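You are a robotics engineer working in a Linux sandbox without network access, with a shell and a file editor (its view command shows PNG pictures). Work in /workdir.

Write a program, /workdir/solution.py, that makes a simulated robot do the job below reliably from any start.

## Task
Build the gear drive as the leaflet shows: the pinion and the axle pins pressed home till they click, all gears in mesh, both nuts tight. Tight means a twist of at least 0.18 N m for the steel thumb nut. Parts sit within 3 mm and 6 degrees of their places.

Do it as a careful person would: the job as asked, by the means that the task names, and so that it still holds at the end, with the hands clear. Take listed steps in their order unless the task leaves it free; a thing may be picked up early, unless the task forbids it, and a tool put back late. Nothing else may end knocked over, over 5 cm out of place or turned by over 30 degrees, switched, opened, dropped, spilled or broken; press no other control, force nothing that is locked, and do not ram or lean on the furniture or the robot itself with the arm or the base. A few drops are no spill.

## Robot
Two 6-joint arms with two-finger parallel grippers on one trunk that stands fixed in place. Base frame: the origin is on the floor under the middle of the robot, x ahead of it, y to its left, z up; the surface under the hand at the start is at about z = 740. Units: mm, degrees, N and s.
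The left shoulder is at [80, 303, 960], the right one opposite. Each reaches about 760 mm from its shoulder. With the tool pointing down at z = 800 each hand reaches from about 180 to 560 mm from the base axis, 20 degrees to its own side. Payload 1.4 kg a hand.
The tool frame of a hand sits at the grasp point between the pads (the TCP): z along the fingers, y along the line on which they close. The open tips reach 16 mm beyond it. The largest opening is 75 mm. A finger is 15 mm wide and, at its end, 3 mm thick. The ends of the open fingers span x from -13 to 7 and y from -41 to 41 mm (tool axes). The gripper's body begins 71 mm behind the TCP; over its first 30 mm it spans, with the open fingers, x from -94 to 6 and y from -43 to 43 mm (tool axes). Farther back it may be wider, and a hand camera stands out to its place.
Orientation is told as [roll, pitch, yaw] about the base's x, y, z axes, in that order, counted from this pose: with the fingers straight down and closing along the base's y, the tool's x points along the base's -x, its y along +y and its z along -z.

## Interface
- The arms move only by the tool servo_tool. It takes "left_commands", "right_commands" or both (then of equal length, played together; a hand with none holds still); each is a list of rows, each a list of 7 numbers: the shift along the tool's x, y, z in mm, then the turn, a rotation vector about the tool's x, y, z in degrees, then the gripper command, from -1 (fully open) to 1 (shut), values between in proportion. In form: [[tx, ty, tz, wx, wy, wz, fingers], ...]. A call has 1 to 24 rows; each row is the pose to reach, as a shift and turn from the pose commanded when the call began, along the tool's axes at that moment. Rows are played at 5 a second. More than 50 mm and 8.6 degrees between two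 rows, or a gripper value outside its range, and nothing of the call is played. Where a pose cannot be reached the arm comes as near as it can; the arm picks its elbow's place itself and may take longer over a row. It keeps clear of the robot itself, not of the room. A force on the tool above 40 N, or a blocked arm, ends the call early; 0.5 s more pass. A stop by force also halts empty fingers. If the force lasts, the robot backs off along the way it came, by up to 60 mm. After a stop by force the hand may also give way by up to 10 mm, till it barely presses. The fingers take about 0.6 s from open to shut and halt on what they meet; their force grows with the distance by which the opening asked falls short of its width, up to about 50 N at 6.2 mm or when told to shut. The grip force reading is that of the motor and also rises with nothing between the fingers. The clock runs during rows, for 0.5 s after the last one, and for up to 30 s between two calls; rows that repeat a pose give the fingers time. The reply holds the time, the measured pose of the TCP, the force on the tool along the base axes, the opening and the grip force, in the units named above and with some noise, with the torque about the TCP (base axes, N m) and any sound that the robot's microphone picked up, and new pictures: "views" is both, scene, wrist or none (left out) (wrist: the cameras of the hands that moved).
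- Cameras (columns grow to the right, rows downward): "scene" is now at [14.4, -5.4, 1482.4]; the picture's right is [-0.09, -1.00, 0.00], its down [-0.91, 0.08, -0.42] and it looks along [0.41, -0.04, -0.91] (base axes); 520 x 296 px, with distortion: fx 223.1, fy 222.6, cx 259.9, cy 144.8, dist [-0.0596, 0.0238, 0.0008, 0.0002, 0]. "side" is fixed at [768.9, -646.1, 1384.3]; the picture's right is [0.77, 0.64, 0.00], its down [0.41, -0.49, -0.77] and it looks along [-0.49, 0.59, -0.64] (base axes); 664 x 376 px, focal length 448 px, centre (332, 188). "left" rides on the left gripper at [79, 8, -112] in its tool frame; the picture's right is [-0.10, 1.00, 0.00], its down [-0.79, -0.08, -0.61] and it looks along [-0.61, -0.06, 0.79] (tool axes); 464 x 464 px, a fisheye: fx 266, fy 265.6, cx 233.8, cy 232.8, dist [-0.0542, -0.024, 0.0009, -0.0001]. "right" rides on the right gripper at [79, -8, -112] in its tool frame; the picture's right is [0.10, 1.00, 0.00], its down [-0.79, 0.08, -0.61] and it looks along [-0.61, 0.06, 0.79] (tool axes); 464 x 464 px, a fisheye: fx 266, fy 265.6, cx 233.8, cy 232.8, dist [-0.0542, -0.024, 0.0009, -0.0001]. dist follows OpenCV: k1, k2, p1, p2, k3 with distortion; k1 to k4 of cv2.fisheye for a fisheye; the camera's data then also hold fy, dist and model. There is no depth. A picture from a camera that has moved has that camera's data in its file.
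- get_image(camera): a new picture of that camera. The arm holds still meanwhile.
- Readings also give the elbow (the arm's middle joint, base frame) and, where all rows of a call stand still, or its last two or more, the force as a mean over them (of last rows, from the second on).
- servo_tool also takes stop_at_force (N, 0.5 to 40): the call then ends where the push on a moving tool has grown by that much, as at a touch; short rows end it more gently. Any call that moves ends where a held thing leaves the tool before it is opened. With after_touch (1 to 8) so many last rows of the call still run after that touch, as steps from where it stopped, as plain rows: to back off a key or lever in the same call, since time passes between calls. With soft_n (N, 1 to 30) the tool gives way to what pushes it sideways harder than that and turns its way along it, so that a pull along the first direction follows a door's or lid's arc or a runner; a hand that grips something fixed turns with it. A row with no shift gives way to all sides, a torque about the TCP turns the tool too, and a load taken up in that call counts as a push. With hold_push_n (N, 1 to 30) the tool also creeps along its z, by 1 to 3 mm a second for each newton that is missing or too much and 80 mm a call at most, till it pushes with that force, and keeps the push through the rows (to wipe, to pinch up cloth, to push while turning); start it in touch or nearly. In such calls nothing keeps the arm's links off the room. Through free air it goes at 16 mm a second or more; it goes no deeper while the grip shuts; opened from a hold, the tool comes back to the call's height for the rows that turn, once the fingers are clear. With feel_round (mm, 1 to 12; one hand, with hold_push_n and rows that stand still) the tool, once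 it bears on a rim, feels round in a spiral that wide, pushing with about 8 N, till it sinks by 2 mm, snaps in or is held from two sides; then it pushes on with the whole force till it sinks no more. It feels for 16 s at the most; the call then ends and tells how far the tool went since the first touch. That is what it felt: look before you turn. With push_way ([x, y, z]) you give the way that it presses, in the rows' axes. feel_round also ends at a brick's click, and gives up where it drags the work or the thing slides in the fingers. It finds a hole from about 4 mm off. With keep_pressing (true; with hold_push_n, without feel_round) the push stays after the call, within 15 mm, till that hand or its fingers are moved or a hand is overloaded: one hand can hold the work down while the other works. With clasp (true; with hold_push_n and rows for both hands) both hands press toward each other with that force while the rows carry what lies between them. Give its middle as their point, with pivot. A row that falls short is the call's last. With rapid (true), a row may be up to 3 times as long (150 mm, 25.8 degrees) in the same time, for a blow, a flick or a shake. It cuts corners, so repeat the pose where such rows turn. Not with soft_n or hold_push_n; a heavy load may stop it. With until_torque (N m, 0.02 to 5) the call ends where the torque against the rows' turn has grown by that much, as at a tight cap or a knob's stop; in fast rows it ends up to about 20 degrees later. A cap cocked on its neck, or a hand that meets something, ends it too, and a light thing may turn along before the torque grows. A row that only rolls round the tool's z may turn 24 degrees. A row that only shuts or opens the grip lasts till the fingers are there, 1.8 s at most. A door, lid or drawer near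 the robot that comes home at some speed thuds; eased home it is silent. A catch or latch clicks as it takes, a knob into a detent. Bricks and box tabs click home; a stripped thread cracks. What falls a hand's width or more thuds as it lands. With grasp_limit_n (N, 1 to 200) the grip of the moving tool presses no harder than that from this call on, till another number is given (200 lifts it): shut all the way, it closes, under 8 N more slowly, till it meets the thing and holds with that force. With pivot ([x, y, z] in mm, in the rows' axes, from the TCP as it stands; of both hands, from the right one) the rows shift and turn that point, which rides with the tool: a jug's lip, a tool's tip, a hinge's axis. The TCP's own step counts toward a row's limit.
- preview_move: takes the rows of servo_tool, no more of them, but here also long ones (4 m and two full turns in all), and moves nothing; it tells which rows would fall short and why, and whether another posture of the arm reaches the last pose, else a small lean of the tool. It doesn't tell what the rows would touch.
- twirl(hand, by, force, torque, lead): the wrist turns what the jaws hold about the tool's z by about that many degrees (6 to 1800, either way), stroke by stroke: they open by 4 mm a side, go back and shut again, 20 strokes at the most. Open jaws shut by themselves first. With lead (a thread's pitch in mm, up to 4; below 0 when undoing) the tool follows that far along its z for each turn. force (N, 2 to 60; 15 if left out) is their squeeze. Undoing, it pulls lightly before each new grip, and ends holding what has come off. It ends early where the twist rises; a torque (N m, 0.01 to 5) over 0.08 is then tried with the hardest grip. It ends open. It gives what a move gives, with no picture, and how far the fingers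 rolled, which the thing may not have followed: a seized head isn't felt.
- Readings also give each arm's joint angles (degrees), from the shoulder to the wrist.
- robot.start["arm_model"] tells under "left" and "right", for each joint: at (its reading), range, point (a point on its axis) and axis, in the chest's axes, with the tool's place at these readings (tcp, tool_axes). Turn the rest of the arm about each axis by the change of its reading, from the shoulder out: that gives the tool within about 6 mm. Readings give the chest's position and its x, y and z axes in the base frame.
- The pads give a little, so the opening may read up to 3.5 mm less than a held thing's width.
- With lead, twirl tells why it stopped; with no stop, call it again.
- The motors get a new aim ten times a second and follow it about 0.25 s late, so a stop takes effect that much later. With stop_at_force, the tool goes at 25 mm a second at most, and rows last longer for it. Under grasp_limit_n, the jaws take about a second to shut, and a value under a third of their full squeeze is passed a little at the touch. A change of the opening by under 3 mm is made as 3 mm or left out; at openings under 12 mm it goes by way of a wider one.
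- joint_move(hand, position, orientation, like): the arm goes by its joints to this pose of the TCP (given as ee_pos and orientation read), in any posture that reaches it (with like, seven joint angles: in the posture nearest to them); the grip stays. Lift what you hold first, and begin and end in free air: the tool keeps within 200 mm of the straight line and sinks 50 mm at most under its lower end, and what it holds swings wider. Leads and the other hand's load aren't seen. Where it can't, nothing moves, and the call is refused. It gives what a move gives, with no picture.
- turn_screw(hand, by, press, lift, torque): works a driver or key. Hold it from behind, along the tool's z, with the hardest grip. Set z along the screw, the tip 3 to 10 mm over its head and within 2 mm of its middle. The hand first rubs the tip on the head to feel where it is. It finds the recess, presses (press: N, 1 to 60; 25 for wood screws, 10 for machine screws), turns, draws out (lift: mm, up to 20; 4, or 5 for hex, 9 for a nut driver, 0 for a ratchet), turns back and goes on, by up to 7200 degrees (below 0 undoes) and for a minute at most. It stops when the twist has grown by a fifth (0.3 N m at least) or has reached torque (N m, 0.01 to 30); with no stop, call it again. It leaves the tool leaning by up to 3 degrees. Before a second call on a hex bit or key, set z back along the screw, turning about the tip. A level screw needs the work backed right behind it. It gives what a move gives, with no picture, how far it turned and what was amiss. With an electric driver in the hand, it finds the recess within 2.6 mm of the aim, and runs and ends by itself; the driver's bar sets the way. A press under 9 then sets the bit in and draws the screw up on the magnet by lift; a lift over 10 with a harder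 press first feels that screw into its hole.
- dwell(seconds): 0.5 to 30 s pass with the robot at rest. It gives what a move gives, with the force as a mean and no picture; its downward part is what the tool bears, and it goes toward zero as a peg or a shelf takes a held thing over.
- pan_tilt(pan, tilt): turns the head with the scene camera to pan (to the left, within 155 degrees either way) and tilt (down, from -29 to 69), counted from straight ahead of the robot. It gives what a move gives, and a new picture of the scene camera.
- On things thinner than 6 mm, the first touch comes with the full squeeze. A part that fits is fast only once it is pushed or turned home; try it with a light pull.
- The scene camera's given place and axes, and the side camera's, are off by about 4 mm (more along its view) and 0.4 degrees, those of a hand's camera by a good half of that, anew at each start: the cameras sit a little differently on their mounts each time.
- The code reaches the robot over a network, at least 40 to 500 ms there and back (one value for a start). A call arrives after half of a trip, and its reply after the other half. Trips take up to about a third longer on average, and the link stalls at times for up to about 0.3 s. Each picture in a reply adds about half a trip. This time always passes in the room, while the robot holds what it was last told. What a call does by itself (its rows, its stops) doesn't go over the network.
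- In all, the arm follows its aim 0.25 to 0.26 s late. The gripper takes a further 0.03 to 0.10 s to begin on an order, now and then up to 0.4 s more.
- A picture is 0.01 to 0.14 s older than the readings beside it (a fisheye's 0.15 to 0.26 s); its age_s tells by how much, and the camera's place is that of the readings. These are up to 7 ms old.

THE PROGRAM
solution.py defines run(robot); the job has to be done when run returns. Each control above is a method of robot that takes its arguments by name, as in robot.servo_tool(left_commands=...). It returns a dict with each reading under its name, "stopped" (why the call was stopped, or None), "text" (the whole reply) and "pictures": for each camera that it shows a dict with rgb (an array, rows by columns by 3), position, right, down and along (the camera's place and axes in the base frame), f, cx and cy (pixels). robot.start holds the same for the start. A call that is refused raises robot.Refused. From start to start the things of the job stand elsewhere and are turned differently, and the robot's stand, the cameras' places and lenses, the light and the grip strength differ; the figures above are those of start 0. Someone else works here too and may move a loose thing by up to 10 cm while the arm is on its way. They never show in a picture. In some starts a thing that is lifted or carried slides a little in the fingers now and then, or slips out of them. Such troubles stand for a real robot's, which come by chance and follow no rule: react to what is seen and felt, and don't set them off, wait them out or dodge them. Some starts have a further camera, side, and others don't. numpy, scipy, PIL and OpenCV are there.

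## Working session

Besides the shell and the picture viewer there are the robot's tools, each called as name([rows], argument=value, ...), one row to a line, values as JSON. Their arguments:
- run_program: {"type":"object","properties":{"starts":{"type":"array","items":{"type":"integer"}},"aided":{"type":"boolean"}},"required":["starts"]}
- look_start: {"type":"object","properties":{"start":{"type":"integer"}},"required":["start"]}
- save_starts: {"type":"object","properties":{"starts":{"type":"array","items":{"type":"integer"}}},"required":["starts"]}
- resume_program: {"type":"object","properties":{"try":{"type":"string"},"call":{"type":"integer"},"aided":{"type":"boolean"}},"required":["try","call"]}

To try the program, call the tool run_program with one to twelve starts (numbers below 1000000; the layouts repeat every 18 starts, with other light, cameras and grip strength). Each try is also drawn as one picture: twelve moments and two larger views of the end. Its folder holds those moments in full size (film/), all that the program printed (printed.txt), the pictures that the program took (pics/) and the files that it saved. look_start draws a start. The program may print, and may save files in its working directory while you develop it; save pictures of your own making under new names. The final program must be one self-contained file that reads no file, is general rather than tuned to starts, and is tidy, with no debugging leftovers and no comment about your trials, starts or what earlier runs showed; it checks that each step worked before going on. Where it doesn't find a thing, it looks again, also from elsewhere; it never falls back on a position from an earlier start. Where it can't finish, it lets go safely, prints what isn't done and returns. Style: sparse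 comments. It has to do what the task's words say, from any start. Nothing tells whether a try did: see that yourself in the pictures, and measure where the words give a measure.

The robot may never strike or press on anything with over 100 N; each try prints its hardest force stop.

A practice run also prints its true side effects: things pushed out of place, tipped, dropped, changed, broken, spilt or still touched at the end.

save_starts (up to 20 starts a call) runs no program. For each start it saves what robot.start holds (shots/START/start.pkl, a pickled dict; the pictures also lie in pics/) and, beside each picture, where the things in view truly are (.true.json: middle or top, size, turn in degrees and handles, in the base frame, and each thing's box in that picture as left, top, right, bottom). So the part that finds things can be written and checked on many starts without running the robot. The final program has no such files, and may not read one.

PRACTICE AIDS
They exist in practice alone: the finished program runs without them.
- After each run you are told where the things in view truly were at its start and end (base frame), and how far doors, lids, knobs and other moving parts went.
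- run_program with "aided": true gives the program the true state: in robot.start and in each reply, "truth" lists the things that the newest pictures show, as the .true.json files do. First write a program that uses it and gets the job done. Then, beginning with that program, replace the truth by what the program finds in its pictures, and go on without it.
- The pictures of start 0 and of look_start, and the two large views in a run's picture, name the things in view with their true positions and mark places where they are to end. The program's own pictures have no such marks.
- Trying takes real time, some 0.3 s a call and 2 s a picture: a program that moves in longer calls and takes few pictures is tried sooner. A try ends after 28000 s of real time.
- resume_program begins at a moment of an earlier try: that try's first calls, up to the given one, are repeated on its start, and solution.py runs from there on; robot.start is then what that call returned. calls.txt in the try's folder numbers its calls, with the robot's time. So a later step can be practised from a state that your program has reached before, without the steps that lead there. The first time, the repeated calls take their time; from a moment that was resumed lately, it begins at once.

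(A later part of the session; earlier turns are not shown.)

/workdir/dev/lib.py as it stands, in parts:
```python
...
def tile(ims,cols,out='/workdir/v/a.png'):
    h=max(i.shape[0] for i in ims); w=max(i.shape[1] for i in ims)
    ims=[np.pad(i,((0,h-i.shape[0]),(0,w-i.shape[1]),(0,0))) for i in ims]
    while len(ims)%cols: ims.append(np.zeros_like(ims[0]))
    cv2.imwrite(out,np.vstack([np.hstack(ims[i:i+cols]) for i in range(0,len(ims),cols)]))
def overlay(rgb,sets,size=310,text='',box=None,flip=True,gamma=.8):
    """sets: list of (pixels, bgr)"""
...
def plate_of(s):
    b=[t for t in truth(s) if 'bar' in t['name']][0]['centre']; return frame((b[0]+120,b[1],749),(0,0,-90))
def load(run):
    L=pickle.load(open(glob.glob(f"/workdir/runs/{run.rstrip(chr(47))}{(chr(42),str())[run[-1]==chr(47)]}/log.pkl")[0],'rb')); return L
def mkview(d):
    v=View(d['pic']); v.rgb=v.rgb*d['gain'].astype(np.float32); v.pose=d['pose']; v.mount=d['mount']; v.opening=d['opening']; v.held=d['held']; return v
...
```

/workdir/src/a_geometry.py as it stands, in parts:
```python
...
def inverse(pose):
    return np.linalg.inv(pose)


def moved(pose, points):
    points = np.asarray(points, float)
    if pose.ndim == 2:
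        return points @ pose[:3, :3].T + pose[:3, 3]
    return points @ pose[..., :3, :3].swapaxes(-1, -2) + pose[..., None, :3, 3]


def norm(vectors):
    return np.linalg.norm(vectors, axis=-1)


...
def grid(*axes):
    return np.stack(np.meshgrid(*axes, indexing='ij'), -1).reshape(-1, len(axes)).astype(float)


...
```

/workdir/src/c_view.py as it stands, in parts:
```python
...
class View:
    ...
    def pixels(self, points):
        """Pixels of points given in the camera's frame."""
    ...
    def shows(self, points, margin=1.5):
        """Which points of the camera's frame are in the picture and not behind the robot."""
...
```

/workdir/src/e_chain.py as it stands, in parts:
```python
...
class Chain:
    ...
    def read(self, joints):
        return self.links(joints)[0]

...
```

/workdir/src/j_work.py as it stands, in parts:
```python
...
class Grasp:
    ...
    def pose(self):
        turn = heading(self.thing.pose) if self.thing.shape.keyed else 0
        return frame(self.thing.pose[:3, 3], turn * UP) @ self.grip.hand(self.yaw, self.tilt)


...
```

run_program(starts=[10,11,13,14,15])

```text
start 10: the program ran to its end; ended at 544 s after 203 calls; force stops 0; side effects: none; picture: runs/029_start10/film.png
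truly, at the start (base frame, mm): red gear motor middle [552.0, -468.0, 767.0], turned -97.0 degrees; yellow spacer middle [409.0, 90.0, 755.0], turned -33.0 degrees; yellow gear middle [490.0, 222.0, 765.0], turned -175.0 degrees; orange spacer middle [407.0, 313.0, 759.0], turned -105.0 degrees; orange gear middle [685.0, 201.0, 761.0], turned -73.0 degrees; blue spacer middle [324.0, 8.0, 763.0], turned -4.0 degrees; blue gear middle [665.0, -89.0, 757.0], turned -142.0 degrees; black sleeve middle [639.0, 35.0, 779.0], turned -166.0 degrees; black sleeve middle [443.0, 313.0, 779.0], turned 12.0 degrees; bridge bar middle [370.0, -60.0, 764.0], turned -90.0 degrees; white pinion middle [604.0, -194.0, 758.0], turned 118.0 degrees; axle pin middle [490.0, -260.0, 783.0], turned -90.0 degrees; axle pin middle [490.0, -310.0, 783.0], turned -90.0 degrees; axle pin middle [490.0, -360.0, 783.0], turned -90.0 degrees; steel thumb nut middle [368.0, -284.0, 755.0], turned -112.0 degrees; steel thumb nut middle [592.0, -392.0, 755.0], turned 157.0 degrees
truly, at the end (base frame, mm): red gear motor middle [552.0, -468.0, 767.0], turned -97.0 degrees; yellow spacer middle [450.0, -32.0, 767.0], turned -20.0 degrees; yellow gear middle [509.0, 158.0, 765.0], turned -167.0 degrees; orange spacer middle [407.0, 313.0, 759.0], turned -105.0 degrees; orange gear middle [685.0, 201.0, 761.0], turned -73.0 degrees; blue spacer middle [329.0, 10.0, 763.0], turned -6.0 degrees; blue gear middle [665.0, -89.0, 757.0], turned -142.0 degrees; black sleeve middle [592.0, 54.0, 757.0], turned -112.0 degrees; black sleeve middle [443.0, 313.0, 779.0], turned 12.0 degrees; bridge bar middle [370.0, -60.0, 764.0], turned -90.0 degrees; white pinion middle [492.0, -128.0, 771.0], turned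 -53.0 degrees; axle pin middle [461.0, -287.0, 760.0], turned -42.0 degrees; axle pin middle [518.0, -314.0, 753.0], turned -153.0 degrees; axle pin middle [490.0, -360.0, 783.0], turned -90.0 degrees; steel thumb nut middle [349.0, -244.0, 755.0], turned -132.0 degrees; steel thumb nut middle [592.0, -392.0, 755.0], turned 157.0 degrees

start 11: the program ran to its end; ended at 530 s after 197 calls; force stops 0; side effects: none; picture: runs/029_start11/film.png
truly, at the start (base frame, mm): red gear motor middle [466.0, -348.0, 767.0], turned 2.0 degrees; yellow spacer middle [405.0, 176.0, 755.0], turned -24.0 degrees; yellow gear middle [389.0, 340.0, 765.0], turned 9.0 degrees; orange spacer middle [655.0, 334.0, 759.0], turned -30.0 degrees; orange gear middle [638.0, 171.0, 761.0], turned 112.0 degrees; blue spacer middle [510.0, 412.0, 763.0], turned -116.0 degrees; blue gear middle [532.0, 290.0, 757.0], turned -110.0 degrees; black sleeve middle [613.0, 381.0, 779.0], turned -93.0 degrees; black sleeve middle [468.0, 385.0, 779.0], turned 38.0 degrees; bridge bar middle [370.0, 40.0, 764.0], turned -90.0 degrees; white pinion middle [364.0, -131.0, 758.0], turned 3.0 degrees; axle pin middle [490.0, -160.0, 783.0], turned -90.0 degrees; axle pin middle [490.0, -210.0, 783.0], turned -90.0 degrees; axle pin middle [490.0, -260.0, 783.0], turned -90.0 degrees; steel thumb nut middle [393.0, -330.0, 755.0], turned -114.0 degrees; steel thumb nut middle [628.0, 4.0, 755.0], turned 41.0 degrees
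truly, at the end (base frame, mm): red gear motor middle [466.0, -348.0, 767.0], turned 2.0 degrees; yellow spacer middle [401.0, 42.0, 755.0], turned 75.0 degrees; yellow gear middle [388.0, 342.0, 765.0], turned 11.0 degrees; orange spacer middle [655.0, 334.0, 759.0], turned -30.0 degrees; orange gear middle [638.0, 171.0, 761.0], turned 112.0 degrees; blue spacer middle [522.0, 431.0, 755.0], turned 123.0 degrees; blue gear middle [532.0, 290.0, 757.0], turned -110.0 degrees; black sleeve middle [612.0, 381.0, 779.0], turned -93.0 degrees; black sleeve middle [458.0, 364.0, 779.0], turned 45.0 degrees; bridge bar middle [370.0, 40.0, 764.0], turned -90.0 degrees; white pinion middle [366.0, -129.0, 758.0], turned 3.0 degrees; axle pin middle [533.0, -113.0, 753.0], turned -91.0 degrees; axle pin middle [490.0, -210.0, 783.0], turned -90.0 degrees; axle pin middle [496.0, -127.0, 757.0], turned -144.0 degrees; steel thumb nut middle [392.0, -332.0, 755.0], turned -114.0 degrees; steel thumb nut middle [628.0, 4.0, 755.0], turned 41.0 degrees

start 13: the program ran to its end; ended at 578 s after 214 calls; force stops 0; side effects: none; picture: runs/029_start13/film.png
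truly, at the start (base frame, mm): red gear motor middle [331.0, -219.0, 767.0], turned 92.0 degrees; yellow spacer middle [359.0, 243.0, 755.0], turned -51.0 degrees; yellow gear middle [556.0, 115.0, 765.0], turned 10.0 degrees; orange spacer middle [330.0, 212.0, 759.0], turned 103.0 degrees; orange gear middle [567.0, 320.0, 761.0], turned 156.0 degrees; blue spacer middle [369.0, 9.0, 763.0], turned 72.0 degrees; blue gear middle [542.0, -28.0, 757.0], turned 28.0 degrees; black sleeve middle [622.0, 221.0, 779.0], turned -14.0 degrees; black sleeve middle [514.0, 210.0, 779.0], turned -15.0 degrees; bridge bar middle [320.0, -10.0, 764.0], turned -90.0 degrees; white pinion middle [359.0, -302.0, 758.0], turned -31.0 degrees; axle pin middle [440.0, -210.0, 783.0], turned -90.0 degrees; axle pin middle [440.0, -260.0, 783.0], turned -90.0 degrees; axle pin middle [440.0, -310.0, 783.0], turned -90.0 degrees; steel thumb nut middle [635.0, -253.0, 755.0], turned -92.0 degrees; steel thumb nut middle [569.0, -100.0, 755.0], turned 20.0 degrees
truly, at the end (base frame, mm): red gear motor middle [331.0, -219.0, 767.0], turned 92.0 degrees; yellow spacer middle [383.0, 214.0, 755.0], turned -74.0 degrees; yellow gear middle [464.0, -2.0, 786.0], turned 44.0 degrees; orange spacer middle [333.0, 211.0, 759.0], turned 102.0 degrees; orange gear middle [567.0, 320.0, 761.0], turned 156.0 degrees; blue spacer middle [373.0, 32.0, 763.0], turned 40.0 degrees; blue gear middle [542.0, -28.0, 757.0], turned 28.0 degrees; black sleeve middle [562.0, 147.0, 757.0], turned -63.0 degrees; black sleeve middle [427.0, 91.0, 791.0], turned -37.0 degrees; bridge bar middle [320.0, -10.0, 764.0], turned -90.0 degrees; white pinion middle [413.0, -228.0, 758.0], turned -13.0 degrees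; axle pin middle [440.0, -210.0, 783.0], turned -90.0 degrees; axle pin middle [474.0, -247.0, 760.0], turned -66.0 degrees; axle pin middle [435.0, -296.0, 783.0], turned -94.0 degrees; steel thumb nut middle [635.0, -253.0, 755.0], turned -92.0 degrees; steel thumb nut middle [423.0, -122.0, 767.0], turned -159.0 degrees

start 14: the program ran to its end; ended at 607 s after 214 calls; force stops 0; side effects: none; picture: runs/029_start14/film.png
truly, at the start (base frame, mm): red gear motor middle [578.0, -220.0, 767.0], turned 51.0 degrees; yellow spacer middle [495.0, 141.0, 755.0], turned -159.0 degrees; yellow gear middle [391.0, 294.0, 765.0], turned -53.0 degrees; orange spacer middle [529.0, 223.0, 759.0], turned -73.0 degrees; orange gear middle [576.0, -50.0, 761.0], turned 41.0 degrees; blue spacer middle [365.0, -3.0, 763.0], turned -111.0 degrees; blue gear middle [389.0, 186.0, 757.0], turned -6.0 degrees; black sleeve middle [551.0, 132.0, 779.0], turned -99.0 degrees; black sleeve middle [397.0, 101.0, 779.0], turned 9.0 degrees; bridge bar middle [320.0, -60.0, 764.0], turned -90.0 degrees; white pinion middle [398.0, -262.0, 758.0], turned 144.0 degrees; axle pin middle [440.0, -260.0, 783.0], turned -90.0 degrees; axle pin middle [440.0, -310.0, 783.0], turned -90.0 degrees; axle pin middle [440.0, -360.0, 783.0], turned -90.0 degrees; steel thumb nut middle [627.0, -341.0, 755.0], turned -93.0 degrees; steel thumb nut middle [327.0, -380.0, 755.0], turned 19.0 degrees
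truly, at the end (base frame, mm): red gear motor middle [578.0, -220.0, 767.0], turned 51.0 degrees; yellow spacer middle [496.0, 141.0, 755.0], turned -159.0 degrees; yellow gear middle [411.0, 253.0, 765.0], turned -67.0 degrees; orange spacer middle [530.0, 225.0, 759.0], turned -72.0 degrees; orange gear middle [576.0, -50.0, 761.0], turned 41.0 degrees; blue spacer middle [364.0, 21.0, 763.0], turned -142.0 degrees; blue gear middle [389.0, 186.0, 757.0], turned -6.0 degrees; black sleeve middle [503.0, 63.0, 757.0], turned -150.0 degrees; black sleeve middle [364.0, 39.0, 757.0], turned -70.0 degrees; bridge bar middle [319.0, -60.0, 764.0], turned -89.0 degrees; white pinion middle [398.0, -247.0, 758.0], turned 151.0 degrees; axle pin middle [421.0, -296.0, 760.0], turned -36.0 degrees; axle pin middle [440.0, -310.0, 783.0], turned -90.0 degrees; axle pin middle [383.0, -334.0, 753.0], turned -111.0 degrees; steel thumb nut middle [627.0, -341.0, 755.0], turned -93.0 degrees; steel thumb nut middle [430.0, -136.0, 774.0], turned 9.0 degrees

start 15: the program ran to its end; ended at 582 s after 203 calls; force stops 0; side effects: none; picture: runs/029_start15/film.png
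truly, at the start (base frame, mm): red gear motor middle [543.0, -270.0, 767.0], turned 80.0 degrees; yellow spacer middle [224.0, 173.0, 755.0], turned -6.0 degrees; yellow gear middle [517.0, 322.0, 765.0], turned 37.0 degrees; orange spacer middle [367.0, 231.0, 759.0], turned -14.0 degrees; orange gear middle [564.0, -14.0, 761.0], turned 154.0 degrees; blue spacer middle [254.0, 312.0, 763.0], turned 123.0 degrees; blue gear middle [533.0, 79.0, 757.0], turned 131.0 degrees; black sleeve middle [473.0, -63.0, 779.0], turned -162.0 degrees; black sleeve middle [399.0, 212.0, 779.0], turned 172.0 degrees; bridge bar middle [270.0, -10.0, 764.0], turned -90.0 degrees; white pinion middle [321.0, -177.0, 758.0], turned -168.0 degrees; axle pin middle [390.0, -210.0, 783.0], turned -90.0 degrees; axle pin middle [390.0, -260.0, 783.0], turned -90.0 degrees; axle pin middle [390.0, -310.0, 783.0], turned -90.0 degrees; steel thumb nut middle [318.0, 49.0, 755.0], turned -89.0 degrees; steel thumb nut middle [283.0, -368.0, 755.0], turned 143.0 degrees
truly, at the end (base frame, mm): red gear motor middle [543.0, -270.0, 767.0], turned 80.0 degrees; yellow spacer middle [227.0, 170.0, 755.0], turned -6.0 degrees; yellow gear middle [496.0, 258.0, 765.0], turned 9.0 degrees; orange spacer middle [381.0, 200.0, 759.0], turned -29.0 degrees; orange gear middle [564.0, -14.0, 761.0], turned 154.0 degrees; blue spacer middle [258.0, 307.0, 763.0], turned 124.0 degrees; blue gear middle [533.0, 79.0, 757.0], turned 131.0 degrees; black sleeve middle [471.0, -67.0, 779.0], turned -166.0 degrees; black sleeve middle [399.0, 212.0, 779.0], turned 172.0 degrees; bridge bar middle [270.0, -10.0, 764.0], turned -90.0 degrees; white pinion middle [327.0, -166.0, 758.0], turned -165.0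 degrees; axle pin middle [399.0, -169.0, 783.0], turned -89.0 degrees; axle pin middle [390.0, -260.0, 783.0], turned -90.0 degrees; axle pin middle [390.0, -310.0, 783.0], turned -90.0 degrees; steel thumb nut middle [318.0, 49.0, 755.0], turned -89.0 degrees; steel thumb nut middle [308.0, -337.0, 755.0], turned 166.0 degrees
```

```bash
cd /workdir; grep -h -E "DROPPED|SURVEY" runs/029_start1[034]/log.txt | cut -c1-70; cat > dev/t14.py <<'E'
exec(open('/workdir/dev/lib.py').read())
# true end places of the dropped parts (robot frame): run start, name, middle, turn
END=[(10,'sleeve',(592,54,757),-112),(10,'pin',(461,-287,760),-42),(10,'pin',(518,-314,753),-153),(10,'yellow spacer',(450,-32,767),-20),(10,'pinion',(492,-128,771),-53),
(11,'blue spacer',(522,431,755),123),(11,'pin',(533,-113,753),-91),(11,'pin',(496,-127,757),-144),(11,'yellow spacer',(401,42,755),75),
(13,'sleeve',(562,147,757),-63),(13,'sleeve',(427,91,791),-37),(13,'pin',(474,-247,760),-66),(13,'yellow gear',(464,-2,786),44),(13,'nut',(423,-122,767),-159),
(14,'sleeve',(503,63,757),-150),(14,'sleeve',(364,39,757),-70),(14,'pin',(421,-296,760),-36),(14,'pin',(383,-334,753),-111),(14,'nut',(430,-136,774),9),(15,'pin',(399,-169,783),-89)]
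def late(s,k=8):
    L=load(f'029_start{s}/'); V=[mkview(d) for d in L['views'][-k:]]
    for v in V: v.on_robot=plate_of(s)@v.pose
    return V
if __name__=='__main__':
    ims=[]; Vs={}
    for s,name,p,yaw in END:
        V=Vs.get(s) or late(s); Vs[s]=V; q=moved(inverse(plate_of(s)),p)
        v=min(V,key=lambda v:norm(v.pose[:3,3]-q)+1000*(not v.shows(moved(inverse(v.pose),q+grid([-25,25],[-25,25],[0]))).all()))
        ims.append(overlay(v.rgb,[],size=248,box=(*v.pixels(moved(inverse(v.pose),q)),60),text=f'{s} {name}',flip=False))
    tile(ims,5)
E
python3 dev/t14.py
```

```text
DROPPED axle pin [195.85  -6.67 118.4 ] 47
DROPPED sleeve [-92.07 114.6  102.82] 69
DROPPED blue spacer [ -70.46 -116.26   98.57] 87
DROPPED pinion [ 32.15  -0.58 106.97] 104
DROPPED axle pin [179.09  18.9   93.94] 123
DROPPED thumb nut [ 196.93 -102.62   93.48] 142
DROPPED yellow spacer [  1.67   0.87 114.18] 159
DROPPED yellow gear [-125.14   17.22  122.59] 175
SURVEY 191
DROPPED axle pin [203.09   2.5  119.69] 47
DROPPED sleeve [-110.46   -3.56  109.64] 63
DROPPED blue spacer [-49.35 -60.7  101.44] 80
DROPPED pinion [179.86 -12.66 131.67] 101
DROPPED axle pin [259.57  -1.99 120.47] 117
DROPPED orange spacer [-201.94  -87.21  104.53] 132
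DROPPED thumb nut [114.92  -0.83 104.85] 149
DROPPED yellow spacer [-207.19  -45.18  128.31] 165
DROPPED yellow gear [  1.46   0.28 111.6 ] 180
DROPPED sleeve [-107.35  146.26  111.89] 197
SURVEY 202
DROPPED axle pin [171.97  -2.16 119.72] 48
DROPPED sleeve [-104.49   -6.82  102.18] 64
DROPPED blue spacer [-84.96 -68.57  97.77] 82
DROPPED pinion [171.68 -36.57 122.2 ] 97
DROPPED axle pin [272.37  -6.15 117.18] 112
DROPPED orange spacer [-278.7    82.23   91.18] 130
DROPPED thumb nut [109.03  -5.66 107.41] 146
DROPPED yellow spacer [-178.43   47.39   95.52] 161
DROPPED yellow gear [-283.81   -9.51  112.57] 178
DROPPED sleeve [-43.84  76.9  106.26] 194
SURVEY 201
```

View /workdir/v/a.png

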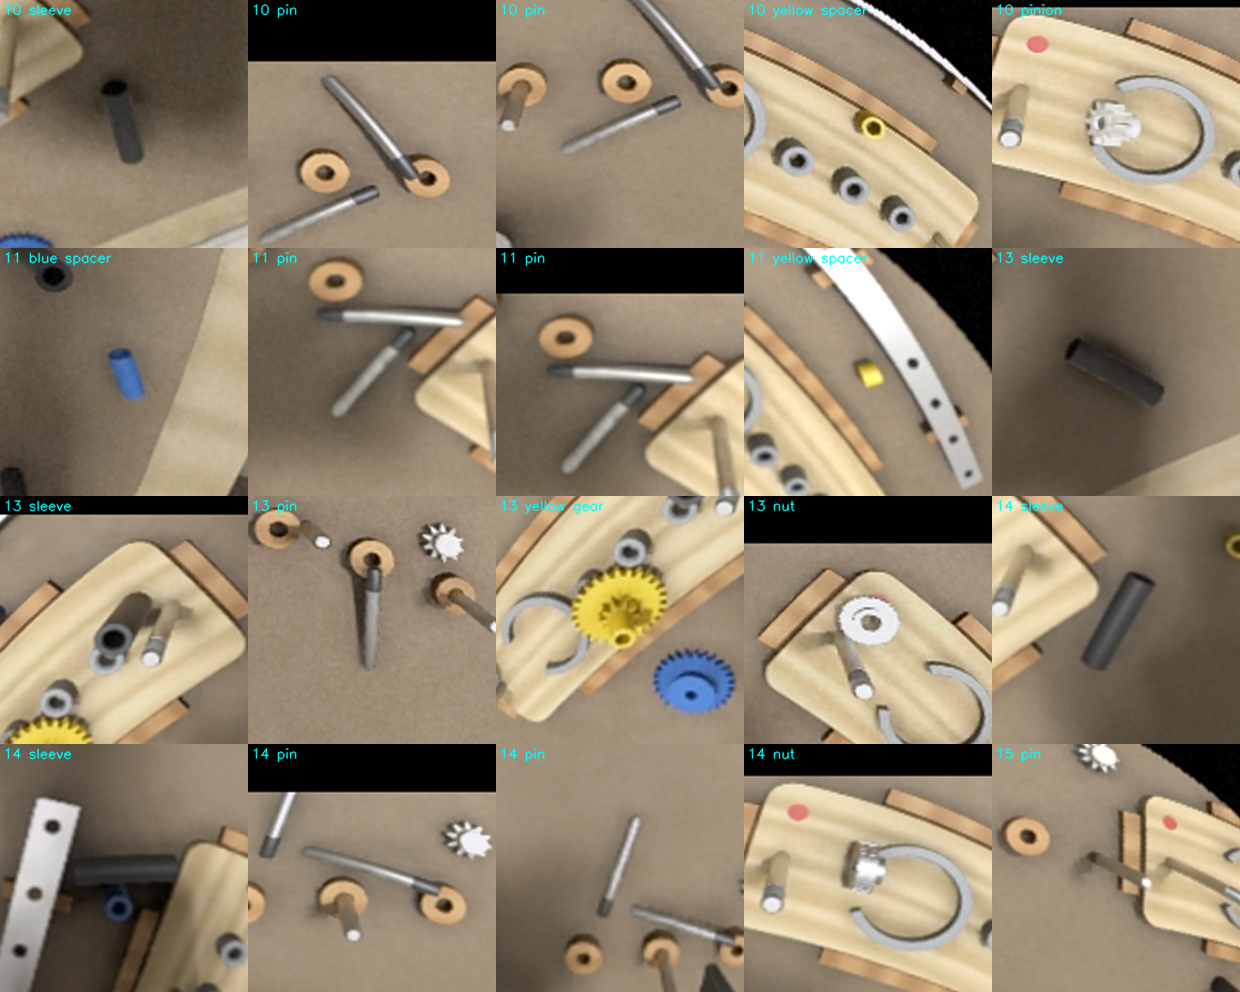

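```bash
cd /workdir && ls && wc -l src/* && cat dev/build.sh && ls dev && ls runs | tail -20
```

```text
dev
pics
runs
shots
solution.py
src
start0
v
  123 src/a_geometry.py
   80 src/b_edges.py
  210 src/c_view.py
  205 src/d_shapes.py
  129 src/e_chain.py
  196 src/f_arm.py
   53 src/g_room.py
  121 src/h_find.py
  221 src/i_bench.py
  340 src/j_work.py
  266 src/k_job.py
   17 src/l_run.py
 1961 total
#!/bin/bash
cd /workdir; cat src/[a-z]_*.py > solution.py; for f in "$@"; do cat dev/$f.py >> solution.py; done; python3 -c "import ast;ast.parse(open('solution.py').read())"
build.sh
c1.py
c2.py
c3.py
c4.py
c5.py
cal.pkl
cal3.pkl
cl.py
core0.py
d1.py
e1.py
e2.py
e3.py
e4.py
e5.py
e6.py
err0.pkl
explore_base.py
geo0.py
kin0.py
ld.py
lg.sh
lib.py
n1.py
n2.py
n3.py
p1.py
pl2.py
pl3.py
plans.py
res.sh
sheet.py
show.py
sl.py
sub.py
t1.py
t10.py
t11.py
t12.py
t13.py
t14.py
t2.py
t3.py
t4.py
t5.py
t6.py
t7.py
t8.py
t9.py
vf.py
vh.py
vw.py
wrap.py
x1.py
x2.py
x3.py
x4.py
x5.py
x6.py
x7.py
x8.py
x9.py
024_start0
025_start0
026_start0
026_start12
026_start4
026_start5
026_start9
027_start1
027_start2
027_start3
027_start5
027_start6
027_start7
027_start8
028_start5
029_start10
029_start11
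029_start13
029_start14
029_start15
```

```bash
cd /workdir && cat src/a_geometry.py src/b_edges.py src/c_view.py
```

```text
"""Builds the gear drive of the leaflet.

All places are in the frame of the base plate: x along it toward the red dot,
y away from the robot, z up from the mat. Lengths are in mm, joints in degrees.
"""
from contextlib import suppress
from copy import copy
from dataclasses import dataclass, replace
from functools import cache, cached_property, partial

import cv2
import numpy as np
from scipy.spatial.transform import Rotation

UP = np.array([0.0, 0.0, 1.0])
FINGERS_DOWN = np.diag([-1.0, 1.0, -1.0, 1.0])
PAD = np.array([0.0, 0.0, 9.0])
PLINTH = np.array([(-80, -410, 786), (162, 410, 857.0)])


class Trouble(Exception):
    """A step did not work."""


# ---------------------------------------------------------------- geometry

def frame(at=(0, 0, 0), turn=(0, 0, 0)):
    """Poses from places and rotation vectors in degrees, one or many."""
    at, turn = np.broadcast_arrays(np.array(at, float), np.array(turn, float))
    pose = np.tile(np.eye(4), at.shape[:-1] + (1, 1))
    turns = Rotation.from_rotvec(np.radians(turn).reshape(-1, 3)).as_matrix()
    pose[..., :3, :3] = turns.reshape(at.shape + (3,))
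    pose[..., :3, 3] = at
    return pose


def twist(six):
    six = np.asarray(six, float)
    return frame(six[..., :3], six[..., 3:6])


def untwist(pose):
    turn = Rotation.from_matrix(pose[..., :3, :3].reshape(-1, 3, 3)).as_rotvec(degrees=True)
    return np.concatenate([pose[..., :3, 3], turn.reshape(pose.shape[:-2] + (3,))], -1)


def spin(degrees):
    return frame(turn=np.multiply.outer(degrees, UP))


def inverse(pose):
    return np.linalg.inv(pose)


def moved(pose, points):
    points = np.asarray(points, float)
    if pose.ndim == 2:
        return points @ pose[:3, :3].T + pose[:3, 3]
    return points @ pose[..., :3, :3].swapaxes(-1, -2) + pose[..., None, :3, 3]


def norm(vectors):
    return np.linalg.norm(vectors, axis=-1)


def unit(vectors):
    vectors = np.asarray(vectors, float)
    return vectors / (norm(vectors)[..., None] + 1e-12)


def radial(degrees):
    angle = np.radians(degrees)
    return np.stack([np.cos(angle), np.sin(angle), 0 * angle], -1)


def heading(pose):
    return np.degrees(np.arctan2(pose[..., 1, 0], pose[..., 0, 0]))


def lean(pose):
    return np.degrees(np.arccos(np.clip(pose[..., 2, 2], -1, 1)))


def wrapped(degrees, period=360):
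    return (degrees + period / 2) % period - period / 2


def hand_pose(at, yaw, tilt):
    """The hand with its camera behind it, looking toward yaw, and its fingers swung ahead by tilt."""
    return frame(at) @ spin(yaw) @ frame(turn=np.multiply.outer(tilt, (0, -1, 0))) @ FINGERS_DOWN


def hand_yaw(pose):
    return np.degrees(np.arctan2(-pose[..., 0, 1], pose[..., 1, 1]))


def raised(pose, height):
    return frame(np.multiply.outer(height, UP)) @ pose


def grid(*axes):
    return np.stack(np.meshgrid(*axes, indexing='ij'), -1).reshape(-1, len(axes)).astype(float)


def blocked(points, eye, cylinders):
    """Which points are hidden from the eye by upright cylinders (x, y, radius, foot, top)."""
    if not len(cylinders):
        return np.zeros(len(points), bool)
    x, y, radius, foot, top = np.asarray(cylinders, float).T
    ray = eye - points
    rise = np.where(abs(ray[:, 2:]) < 1e-6, 1e-6, ray[:, 2:])
    a, b = (foot + 0.1 - points[:, 2:]) / rise, (top - 0.1 - points[:, 2:]) / rise
    enter, leave = np.maximum(np.minimum(a, b), 0), np.minimum(np.maximum(a, b), 1)
    off, way = points[:, None, :2] - np.c_[x, y], ray[:, None, :2]
    nearest = np.clip(-(off * way).sum(2) / ((way * way).sum(2) + 1e-9), enter, leave)
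    return ((leave > enter) & (norm(off + nearest[..., None] * way) < radius - 0.1)).any(1)


def behind_plinth(points, eye):
    """Which points of the robot's frame are hidden from the eye by the slab that carries the arms."""
    ends = (PLINTH[:, None] + (7, 0, 0) - eye) / (points - eye + 1e-9)
    enter, leave = ends.min(0).max(-1), ends.max(0).min(-1)
    return (enter < leave) & (enter < 1) & (leave > 0)


# ---------------------------------------------------------------- edge models
# An edge point is a row of 12: place, tangent, outward way, and the colour step
# from outside to inside (zero where any step will do).

ANY = (0, 0, 0)
LIGHT = (0.45, 0.45, 0.45)
DARK = (-0.45, -0.45, -0.45)
PALE = (0, 1, 0)
GREY = (-1.3, -0.3, 1.8)
RED = (0.6, -0.9, 0)
YELLOW = (0.2, 0.6, -1)
ORANGE = (0.9, -0.3, -0.8)
BLUE = (-0.8, 0, 0.8)
WOOD = (1.2, 0, -0.8)
TEAL = (-1.2, 0.4, 0.4)


def edge_rows(places, tangents, outward, step):
    places = np.asarray(places, float)
    return np.hstack([np.broadcast_to(np.asarray(a, float), places.shape)
                      for a in (places, tangents, outward, step)])


def arc(centre, radius, step=ANY, first=0, last=360, gap=1.2):
    count = max(5, int(radius * np.radians(last - first) / gap))
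    out = radial(first + (np.arange(count) + 0.5) * (last - first) / count)
    return edge_rows(np.array(centre) + radius * out, np.cross(UP, out), out, step)


def line(a, b, outward, step=ANY, gap=2.0):
    a, b = np.array(a, float), np.array(b, float)
    count = max(1, int(norm(b - a) / gap))
    return edge_rows(a + np.outer((np.arange(count) + 0.5) / count, b - a), unit(b - a), outward, step)


def outline(corners, height, step=ANY, gap=2.0):
    """The edges along corners that run counterclockwise."""
    corners = np.c_[corners, np.full(len(corners), height)]
    ways = np.diff(corners, axis=0)
    counts = np.maximum(norm(ways) // gap, 1).astype(int)
    side = np.repeat(np.arange(len(ways)), counts)
    shares = (np.arange(len(side)) - (np.cumsum(counts) - counts)[side] + 0.5) / counts[side]
    tangents = unit(ways)[side]
    return edge_rows(corners[side] + shares[:, None] * ways[side], tangents, np.cross(tangents, UP), step)


def facing(edges, eye):
    return ((eye - edges[:, :3]) * edges[:, 6:9]).sum(1) > 0


def top_rim(edges, eye, crease=LIGHT):
    """A top's outline: where its wall shows, it is only a crease."""
    edges[facing(edges, eye), 9:] = crease
    return edges


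def flanks(centre, radius, foot, top, eye, step):
    way = eye[:2] - centre
    half = np.degrees(np.arccos(min(1, radius / norm(way))))
    middle = np.degrees(np.arctan2(way[1], way[0]))
    return np.vstack([line(np.r_[centre, foot] + radius * out, np.r_[centre, top] + radius * out, out, step, 1.2)
                      for out in radial(middle + np.array([-half, half]))])


def drum(centre, radius, foot, top, eye, step, crease=LIGHT):
    low = arc((*centre, foot), radius, step)
    return np.vstack([top_rim(arc((*centre, top), radius, step), eye, crease), low[facing(low, eye)],
                      flanks(centre, radius, foot, top, eye, step)])


def cog(teeth, radius, foot, top, eye, step):
    """A toothed wheel; ten teeth have a tooth on the x axis, more have a gap there."""
    profile = [(radius - 3.6, -2.0, 0), (radius, -0.6, 0), (radius, 0.6, 0), (radius - 3.6, 2.0, 0)]
    corners = moved(spin((np.arange(teeth + 1) + 0.5 * (teeth > 10)) * 360 / teeth), profile).reshape(-1, 3)
    rim = outline(corners[:4 * teeth + 1, :2], top, step)
    low = rim - np.r_[(top - foot) * UP, np.zeros(9)]
    toward = (unit(low[:, :2]) * unit(eye[:2] - low[:, :2])).sum(1) > 0.5
    return np.vstack([top_rim(rim, eye), low[toward & facing(low, eye) & (norm(low[:, :2]) > radius - 1)]])


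# ---------------------------------------------------------------- pictures

MAT_COLOUR = np.array([140, 121, 98], np.float32)


def finger_thickness(depth):
    return np.interp(depth, (0, 27, 60), (2.9, 7.9, 22.1))


def finger_back(depth):
    return -7.2 - 0.81 * depth


def finger_edges(opening):
    rows = []
    for s in (-1, 1):
        front = [(6.5, s * (opening / 2 + finger_thickness(d)), 16 - d) for d in (3, 27, 55)]
        back = [(finger_back(d), s * (opening / 2 + 0.06 + 0.034 * d), 16 - d) for d in (4, 55)]
        rows += [line(a, b, (0, s, 0), DARK) for a, b in zip(front, front[1:])]
        rows += [line(*back, (0, -s, 0), DARK, 3),
                 line((4, s * opening / 2, 16), (-5, s * opening / 2, 16), (0, -s, 0), DARK, 1.2),
                 line((6.5, s * (opening / 2 + 1), 16), (6.5, s * (opening / 2 + 2), 16), UP, DARK, 0.3)]
    return np.vstack(rows)


def in_gripper(points, opening, margin):
    x, y, z = np.moveaxis(points, -1, 0)
    depth = np.clip(16 - z, 0, 60)
    side = abs(y) - opening / 2
    finger = ((z < 16 + margin) & (x < 7 + margin) & (x > finger_back(depth) - margin)
              & (side > -margin) & (side < finger_thickness(depth) + margin))
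    return finger | ((z < -58) & (x < 10) & (abs(y) < 60))


def sample(image, pixels):
    flat = pixels.reshape(-1, 2).astype(np.float32)
    padded = np.pad(flat, ((0, 1024 - len(flat) % 1024), (0, 0))).reshape(-1, 1024, 2)
    values = cv2.remap(image, padded, None, cv2.INTER_LINEAR, borderMode=cv2.BORDER_REPLICATE)
    return values.reshape(-1, *image.shape[2:])[:len(flat)].reshape(pixels.shape[:-1] + image.shape[2:])


class View:
    """A picture with its lens, its pose and what the hand hides in it."""

    def __init__(self, picture):
        self.rgb = picture['rgb'].astype(np.float32)
        self.size = np.array(self.rgb.shape[1::-1])
        self.focal = np.array([picture['f'], picture.get('fy', picture['f'])])
        self.centre = np.array([picture['cx'], picture['cy']])
        self.fisheye = picture.get('model') == 'fisheye'
        self.dist = np.array(picture.get('dist', np.zeros(5)), float)
        axes = np.array([picture['right'], picture['down'], picture['along']], float).T
        self.pose = frame(picture['position'], Rotation.from_matrix(axes).as_rotvec(degrees=True))
        self.on_robot = self.pose
        self.mount = None
        self.opening = 75.0
        self.held = []
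        self.blurs = {}

    @cached_property
    def clear(self):
        """A picture that is 1 wherever the hand hides nothing, for a fisheye."""
        bent = (grid(*(np.arange(1.5, size, 4) for size in self.size)) - self.centre) / self.focal
        angles = np.linspace(0, 1.2, 60)
        radii = (self.pixels(radial(90 - np.degrees(angles))[:, [0, 2, 1]]) - self.centre)[:, 0] / self.focal[0]
        angles = np.interp(norm(bent), radii, angles)[:, None]
        seen = self.shows(300 * np.hstack([np.sin(angles) * unit(bent), np.cos(angles)]), 3)
        return cv2.resize(cv2.erode(np.float32(seen).reshape(self.size // 4).T, None), tuple(self.size))

    def pixels(self, points):
        """Pixels of points given in the camera's frame."""
        x, y, z = np.moveaxis(points, -1, 0)
        k = self.dist
        if self.fisheye:
            r = np.hypot(x, y) + 1e-9
            angle = np.minimum(np.arctan2(r, z), 1.3)
            s = angle * angle
            scale = angle * (1 + s * (k[0] + s * (k[1] + s * (k[2] + s * k[3])))) / r
            return np.stack([x * scale, y * scale], -1) * self.focal + self.centre
        x, y = x / np.maximum(z, 1e-3), y / np.maximum(z, 1e-3)
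        s = np.minimum(x * x + y * y, 4)
        scale = 1 + s * (k[0] + s * (k[1] + s * k[4]))
        bent = [x * scale + 2 * k[2] * x * y + k[3] * (s + 2 * x * x),
                y * scale + 2 * k[3] * x * y + k[2] * (s + 2 * y * y)]
        return np.stack(bent, -1) * self.focal + self.centre

    def shows(self, points, margin=1.5):
        """Which points of the camera's frame are in the picture and not behind the robot."""
        pixels = self.pixels(points)
        seen = ((pixels > 4) & (pixels < self.size - 5)).all(-1) & (points[..., 2] > 0)
        if self.fisheye:
            seen &= norm(pixels - self.centre) < 0.92 * self.focal[0]
        if self.mount is None:
            return seen
        near = points[seen]
        steps = np.minimum(np.arange(50, 190, 2.5), norm(near)[:, None] - 2)
        rays = moved(self.mount, unit(near)[:, None] * steps[..., None])
        free = ~in_gripper(rays, self.opening, margin).any(1)
        free &= ~behind_plinth(moved(self.on_robot, near), self.on_robot[:3, 3])
        for pose, cylinders in self.held:
            to_part = inverse(pose) @ self.mount
            free &= ~blocked(moved(to_part, near), to_part[:3, 3], cylinders)
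        seen[seen] = free
        return seen

    def blurred(self, sigma):
        if sigma not in self.blurs:
            self.blurs[sigma] = cv2.GaussianBlur(self.rgb, (0, 0), sigma)
        return self.blurs[sigma]

    def likeness(self, tint):
        """How well each pixel has this tint; a third number lets dark pixels count as well."""
        logs = np.log((self.blurred(0.7) + 8) / (MAT_COLOUR + 8))
        tints = logs[..., ::2] - logs[..., 1:2]
        tints /= np.maximum(1, 2 * norm(tints))[..., None]
        like = np.exp(-4 * (norm(tints - tint[:2]) / norm(tint[:2])) ** 2)
        if len(tint) > 2:
            like = np.maximum(0.7 * like * (logs[..., 1] < 0.2), np.clip((tint[2] - logs[..., 1]) / 0.4, 0, 1))
        return np.float32(like)

    def balance(self, mat_points):
        """Scales the colours so that the mat looks the same in every picture."""
        points = moved(inverse(self.pose), mat_points)
        colours = sample(self.blurred(1.0), self.pixels(points[self.shows(points, 5)])) + 1
        if len(colours) >= 20:
            green = colours[:, 1:2]
            self.rgb = self.rgb * (MAT_COLOUR / np.median(colours / green, 0) / np.median(green)).astype(np.float32)
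            self.blurs = {}


def probe(view, pixels, normals, steps, reach, span):
    """How far along each normal the best colour step lies, and how strong it is."""
    pace = max(0.5, span / 2)
    half = int(round(span / pace))
    count = int(np.ceil(reach / pace)) + 1 + half
    offsets = np.arange(-count, count + 1) * pace
    places = pixels[:, None] + offsets[:, None] * normals[:, None]
    profile = sample(view.blurred(max(0.8, span / 2)), places)
    change = profile[:, :-2 * half] - profile[:, 2 * half:]
    offsets = offsets[half + 1:-half - 1]
    score = np.where(steps.any(1)[:, None], (change * steps[:, None]).sum(2), 0.7 * norm(change))
    before, here, after = score[:, :-2], score[:, 1:-1], score[:, 2:]
    peaks = np.where((here >= before) & (here > after), np.maximum(here, 0), 0)
    best = np.argmax(np.sqrt(peaks) * np.exp(-0.5 * (offsets / reach) ** 2), 1)
    before, here, after = (a[np.arange(len(best)), best] for a in (before, peaks, after))
    between = np.clip(0.5 * (before - after) / np.minimum(before - 2 * here + after, -1e-6), -0.5, 0.5)
    return offsets[best] + pace * between, here


@dataclass
class Fit:
    values: np.ndarray
    cov: np.ndarray
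    edges: np.ndarray
    support: np.ndarray

    @property
    def hits(self):
        return self.support > 0

    @property
    def share(self):
        return self.hits.sum() / max(len(self.hits), 12)

    @property
    def score(self):
        """How much speaks for the model's height: upright edges do not count."""
        return self.support @ (1 - abs(self.edges[:, 5]))


def fit(view, model, place, cov, start=None, reach=None, margin=1.5):
    """Moves a model till its edges lie on the picture's.

    place(values) is the model's pose in the camera's frame; the values are
    expected near zero with covariance cov. One more unknown, the width that
    blur adds to every shape, is fitted along with them.
    """
    count = len(cov)
    values = np.r_[np.zeros(count) if start is None else start, 0.0]
    prior = np.diag(np.r_[np.zeros(count), 0.2 ** -2])
    prior[:count, :count] = np.linalg.inv(cov)
    nudges = np.vstack([np.zeros(count), 1e-3 * np.eye(count)])
    if reach is None:
        pose = place(values[:count])
        points = model(inverse(pose)[:3, 3], True)[:, :3]
        tried = view.pixels(moved(place(values[:count] + np.vstack([nudges[0], np.linalg.cholesky(cov).T])), points))
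        reach = np.clip(2 * np.median(norm(norm(tried[1:] - tried[0]).T)), 3, 35)
    for reach in [*np.geomspace(reach, 2, 2 + int(2.2 * np.log(reach / 2))), 2]:
        pose = place(values[:count])
        edges = model(inverse(pose)[:3, 3], reach > 5)
        edges = edges[view.shows(moved(pose, edges[:, :3]), margin)]
        if len(edges) < 6:
            return Fit(np.zeros(count), cov, edges, np.zeros(len(edges)))
        pixels, along, out = (view.pixels(moved(pose, edges[:, :3] + 0.1 * way))
                              for way in (0, edges[:, 3:6], edges[:, 6:9]))
        normals = unit(along - pixels)[:, ::-1] * (-1, 1)
        normals *= np.where(((out - pixels) * normals).sum(1) < 0, -1, 1)[:, None]
        shift, strength = probe(view, pixels, normals, edges[:, 9:], reach, np.clip(reach / 4, 1, 4))
        goal = (pixels * normals).sum(1) + shift
        trust = np.where(strength > 4, np.minimum(strength / 20, 1), 0)
        for scale in (0.7 * reach, 0.4 * reach, max(0.25 * reach, 0.5)):
            tried = (view.pixels(moved(place(values[:count] + nudges), edges[:, :3])) * normals).sum(2)
            miss = tried[0] + values[count] - goal
            slopes = np.c_[(tried[1:] - tried[0]).T / 1e-3, np.ones(len(miss))]
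            weight = trust / (1 + (miss / scale) ** 2) ** 2 / (2 * scale) ** 2
            precision = slopes.T @ (slopes * weight[:, None]) + prior
            values = values - np.linalg.solve(precision, slopes.T @ (weight * miss) + prior @ values)
    return Fit(values[:count], np.linalg.inv(precision)[:count, :count], edges, trust * (abs(miss) < 0.8))
```

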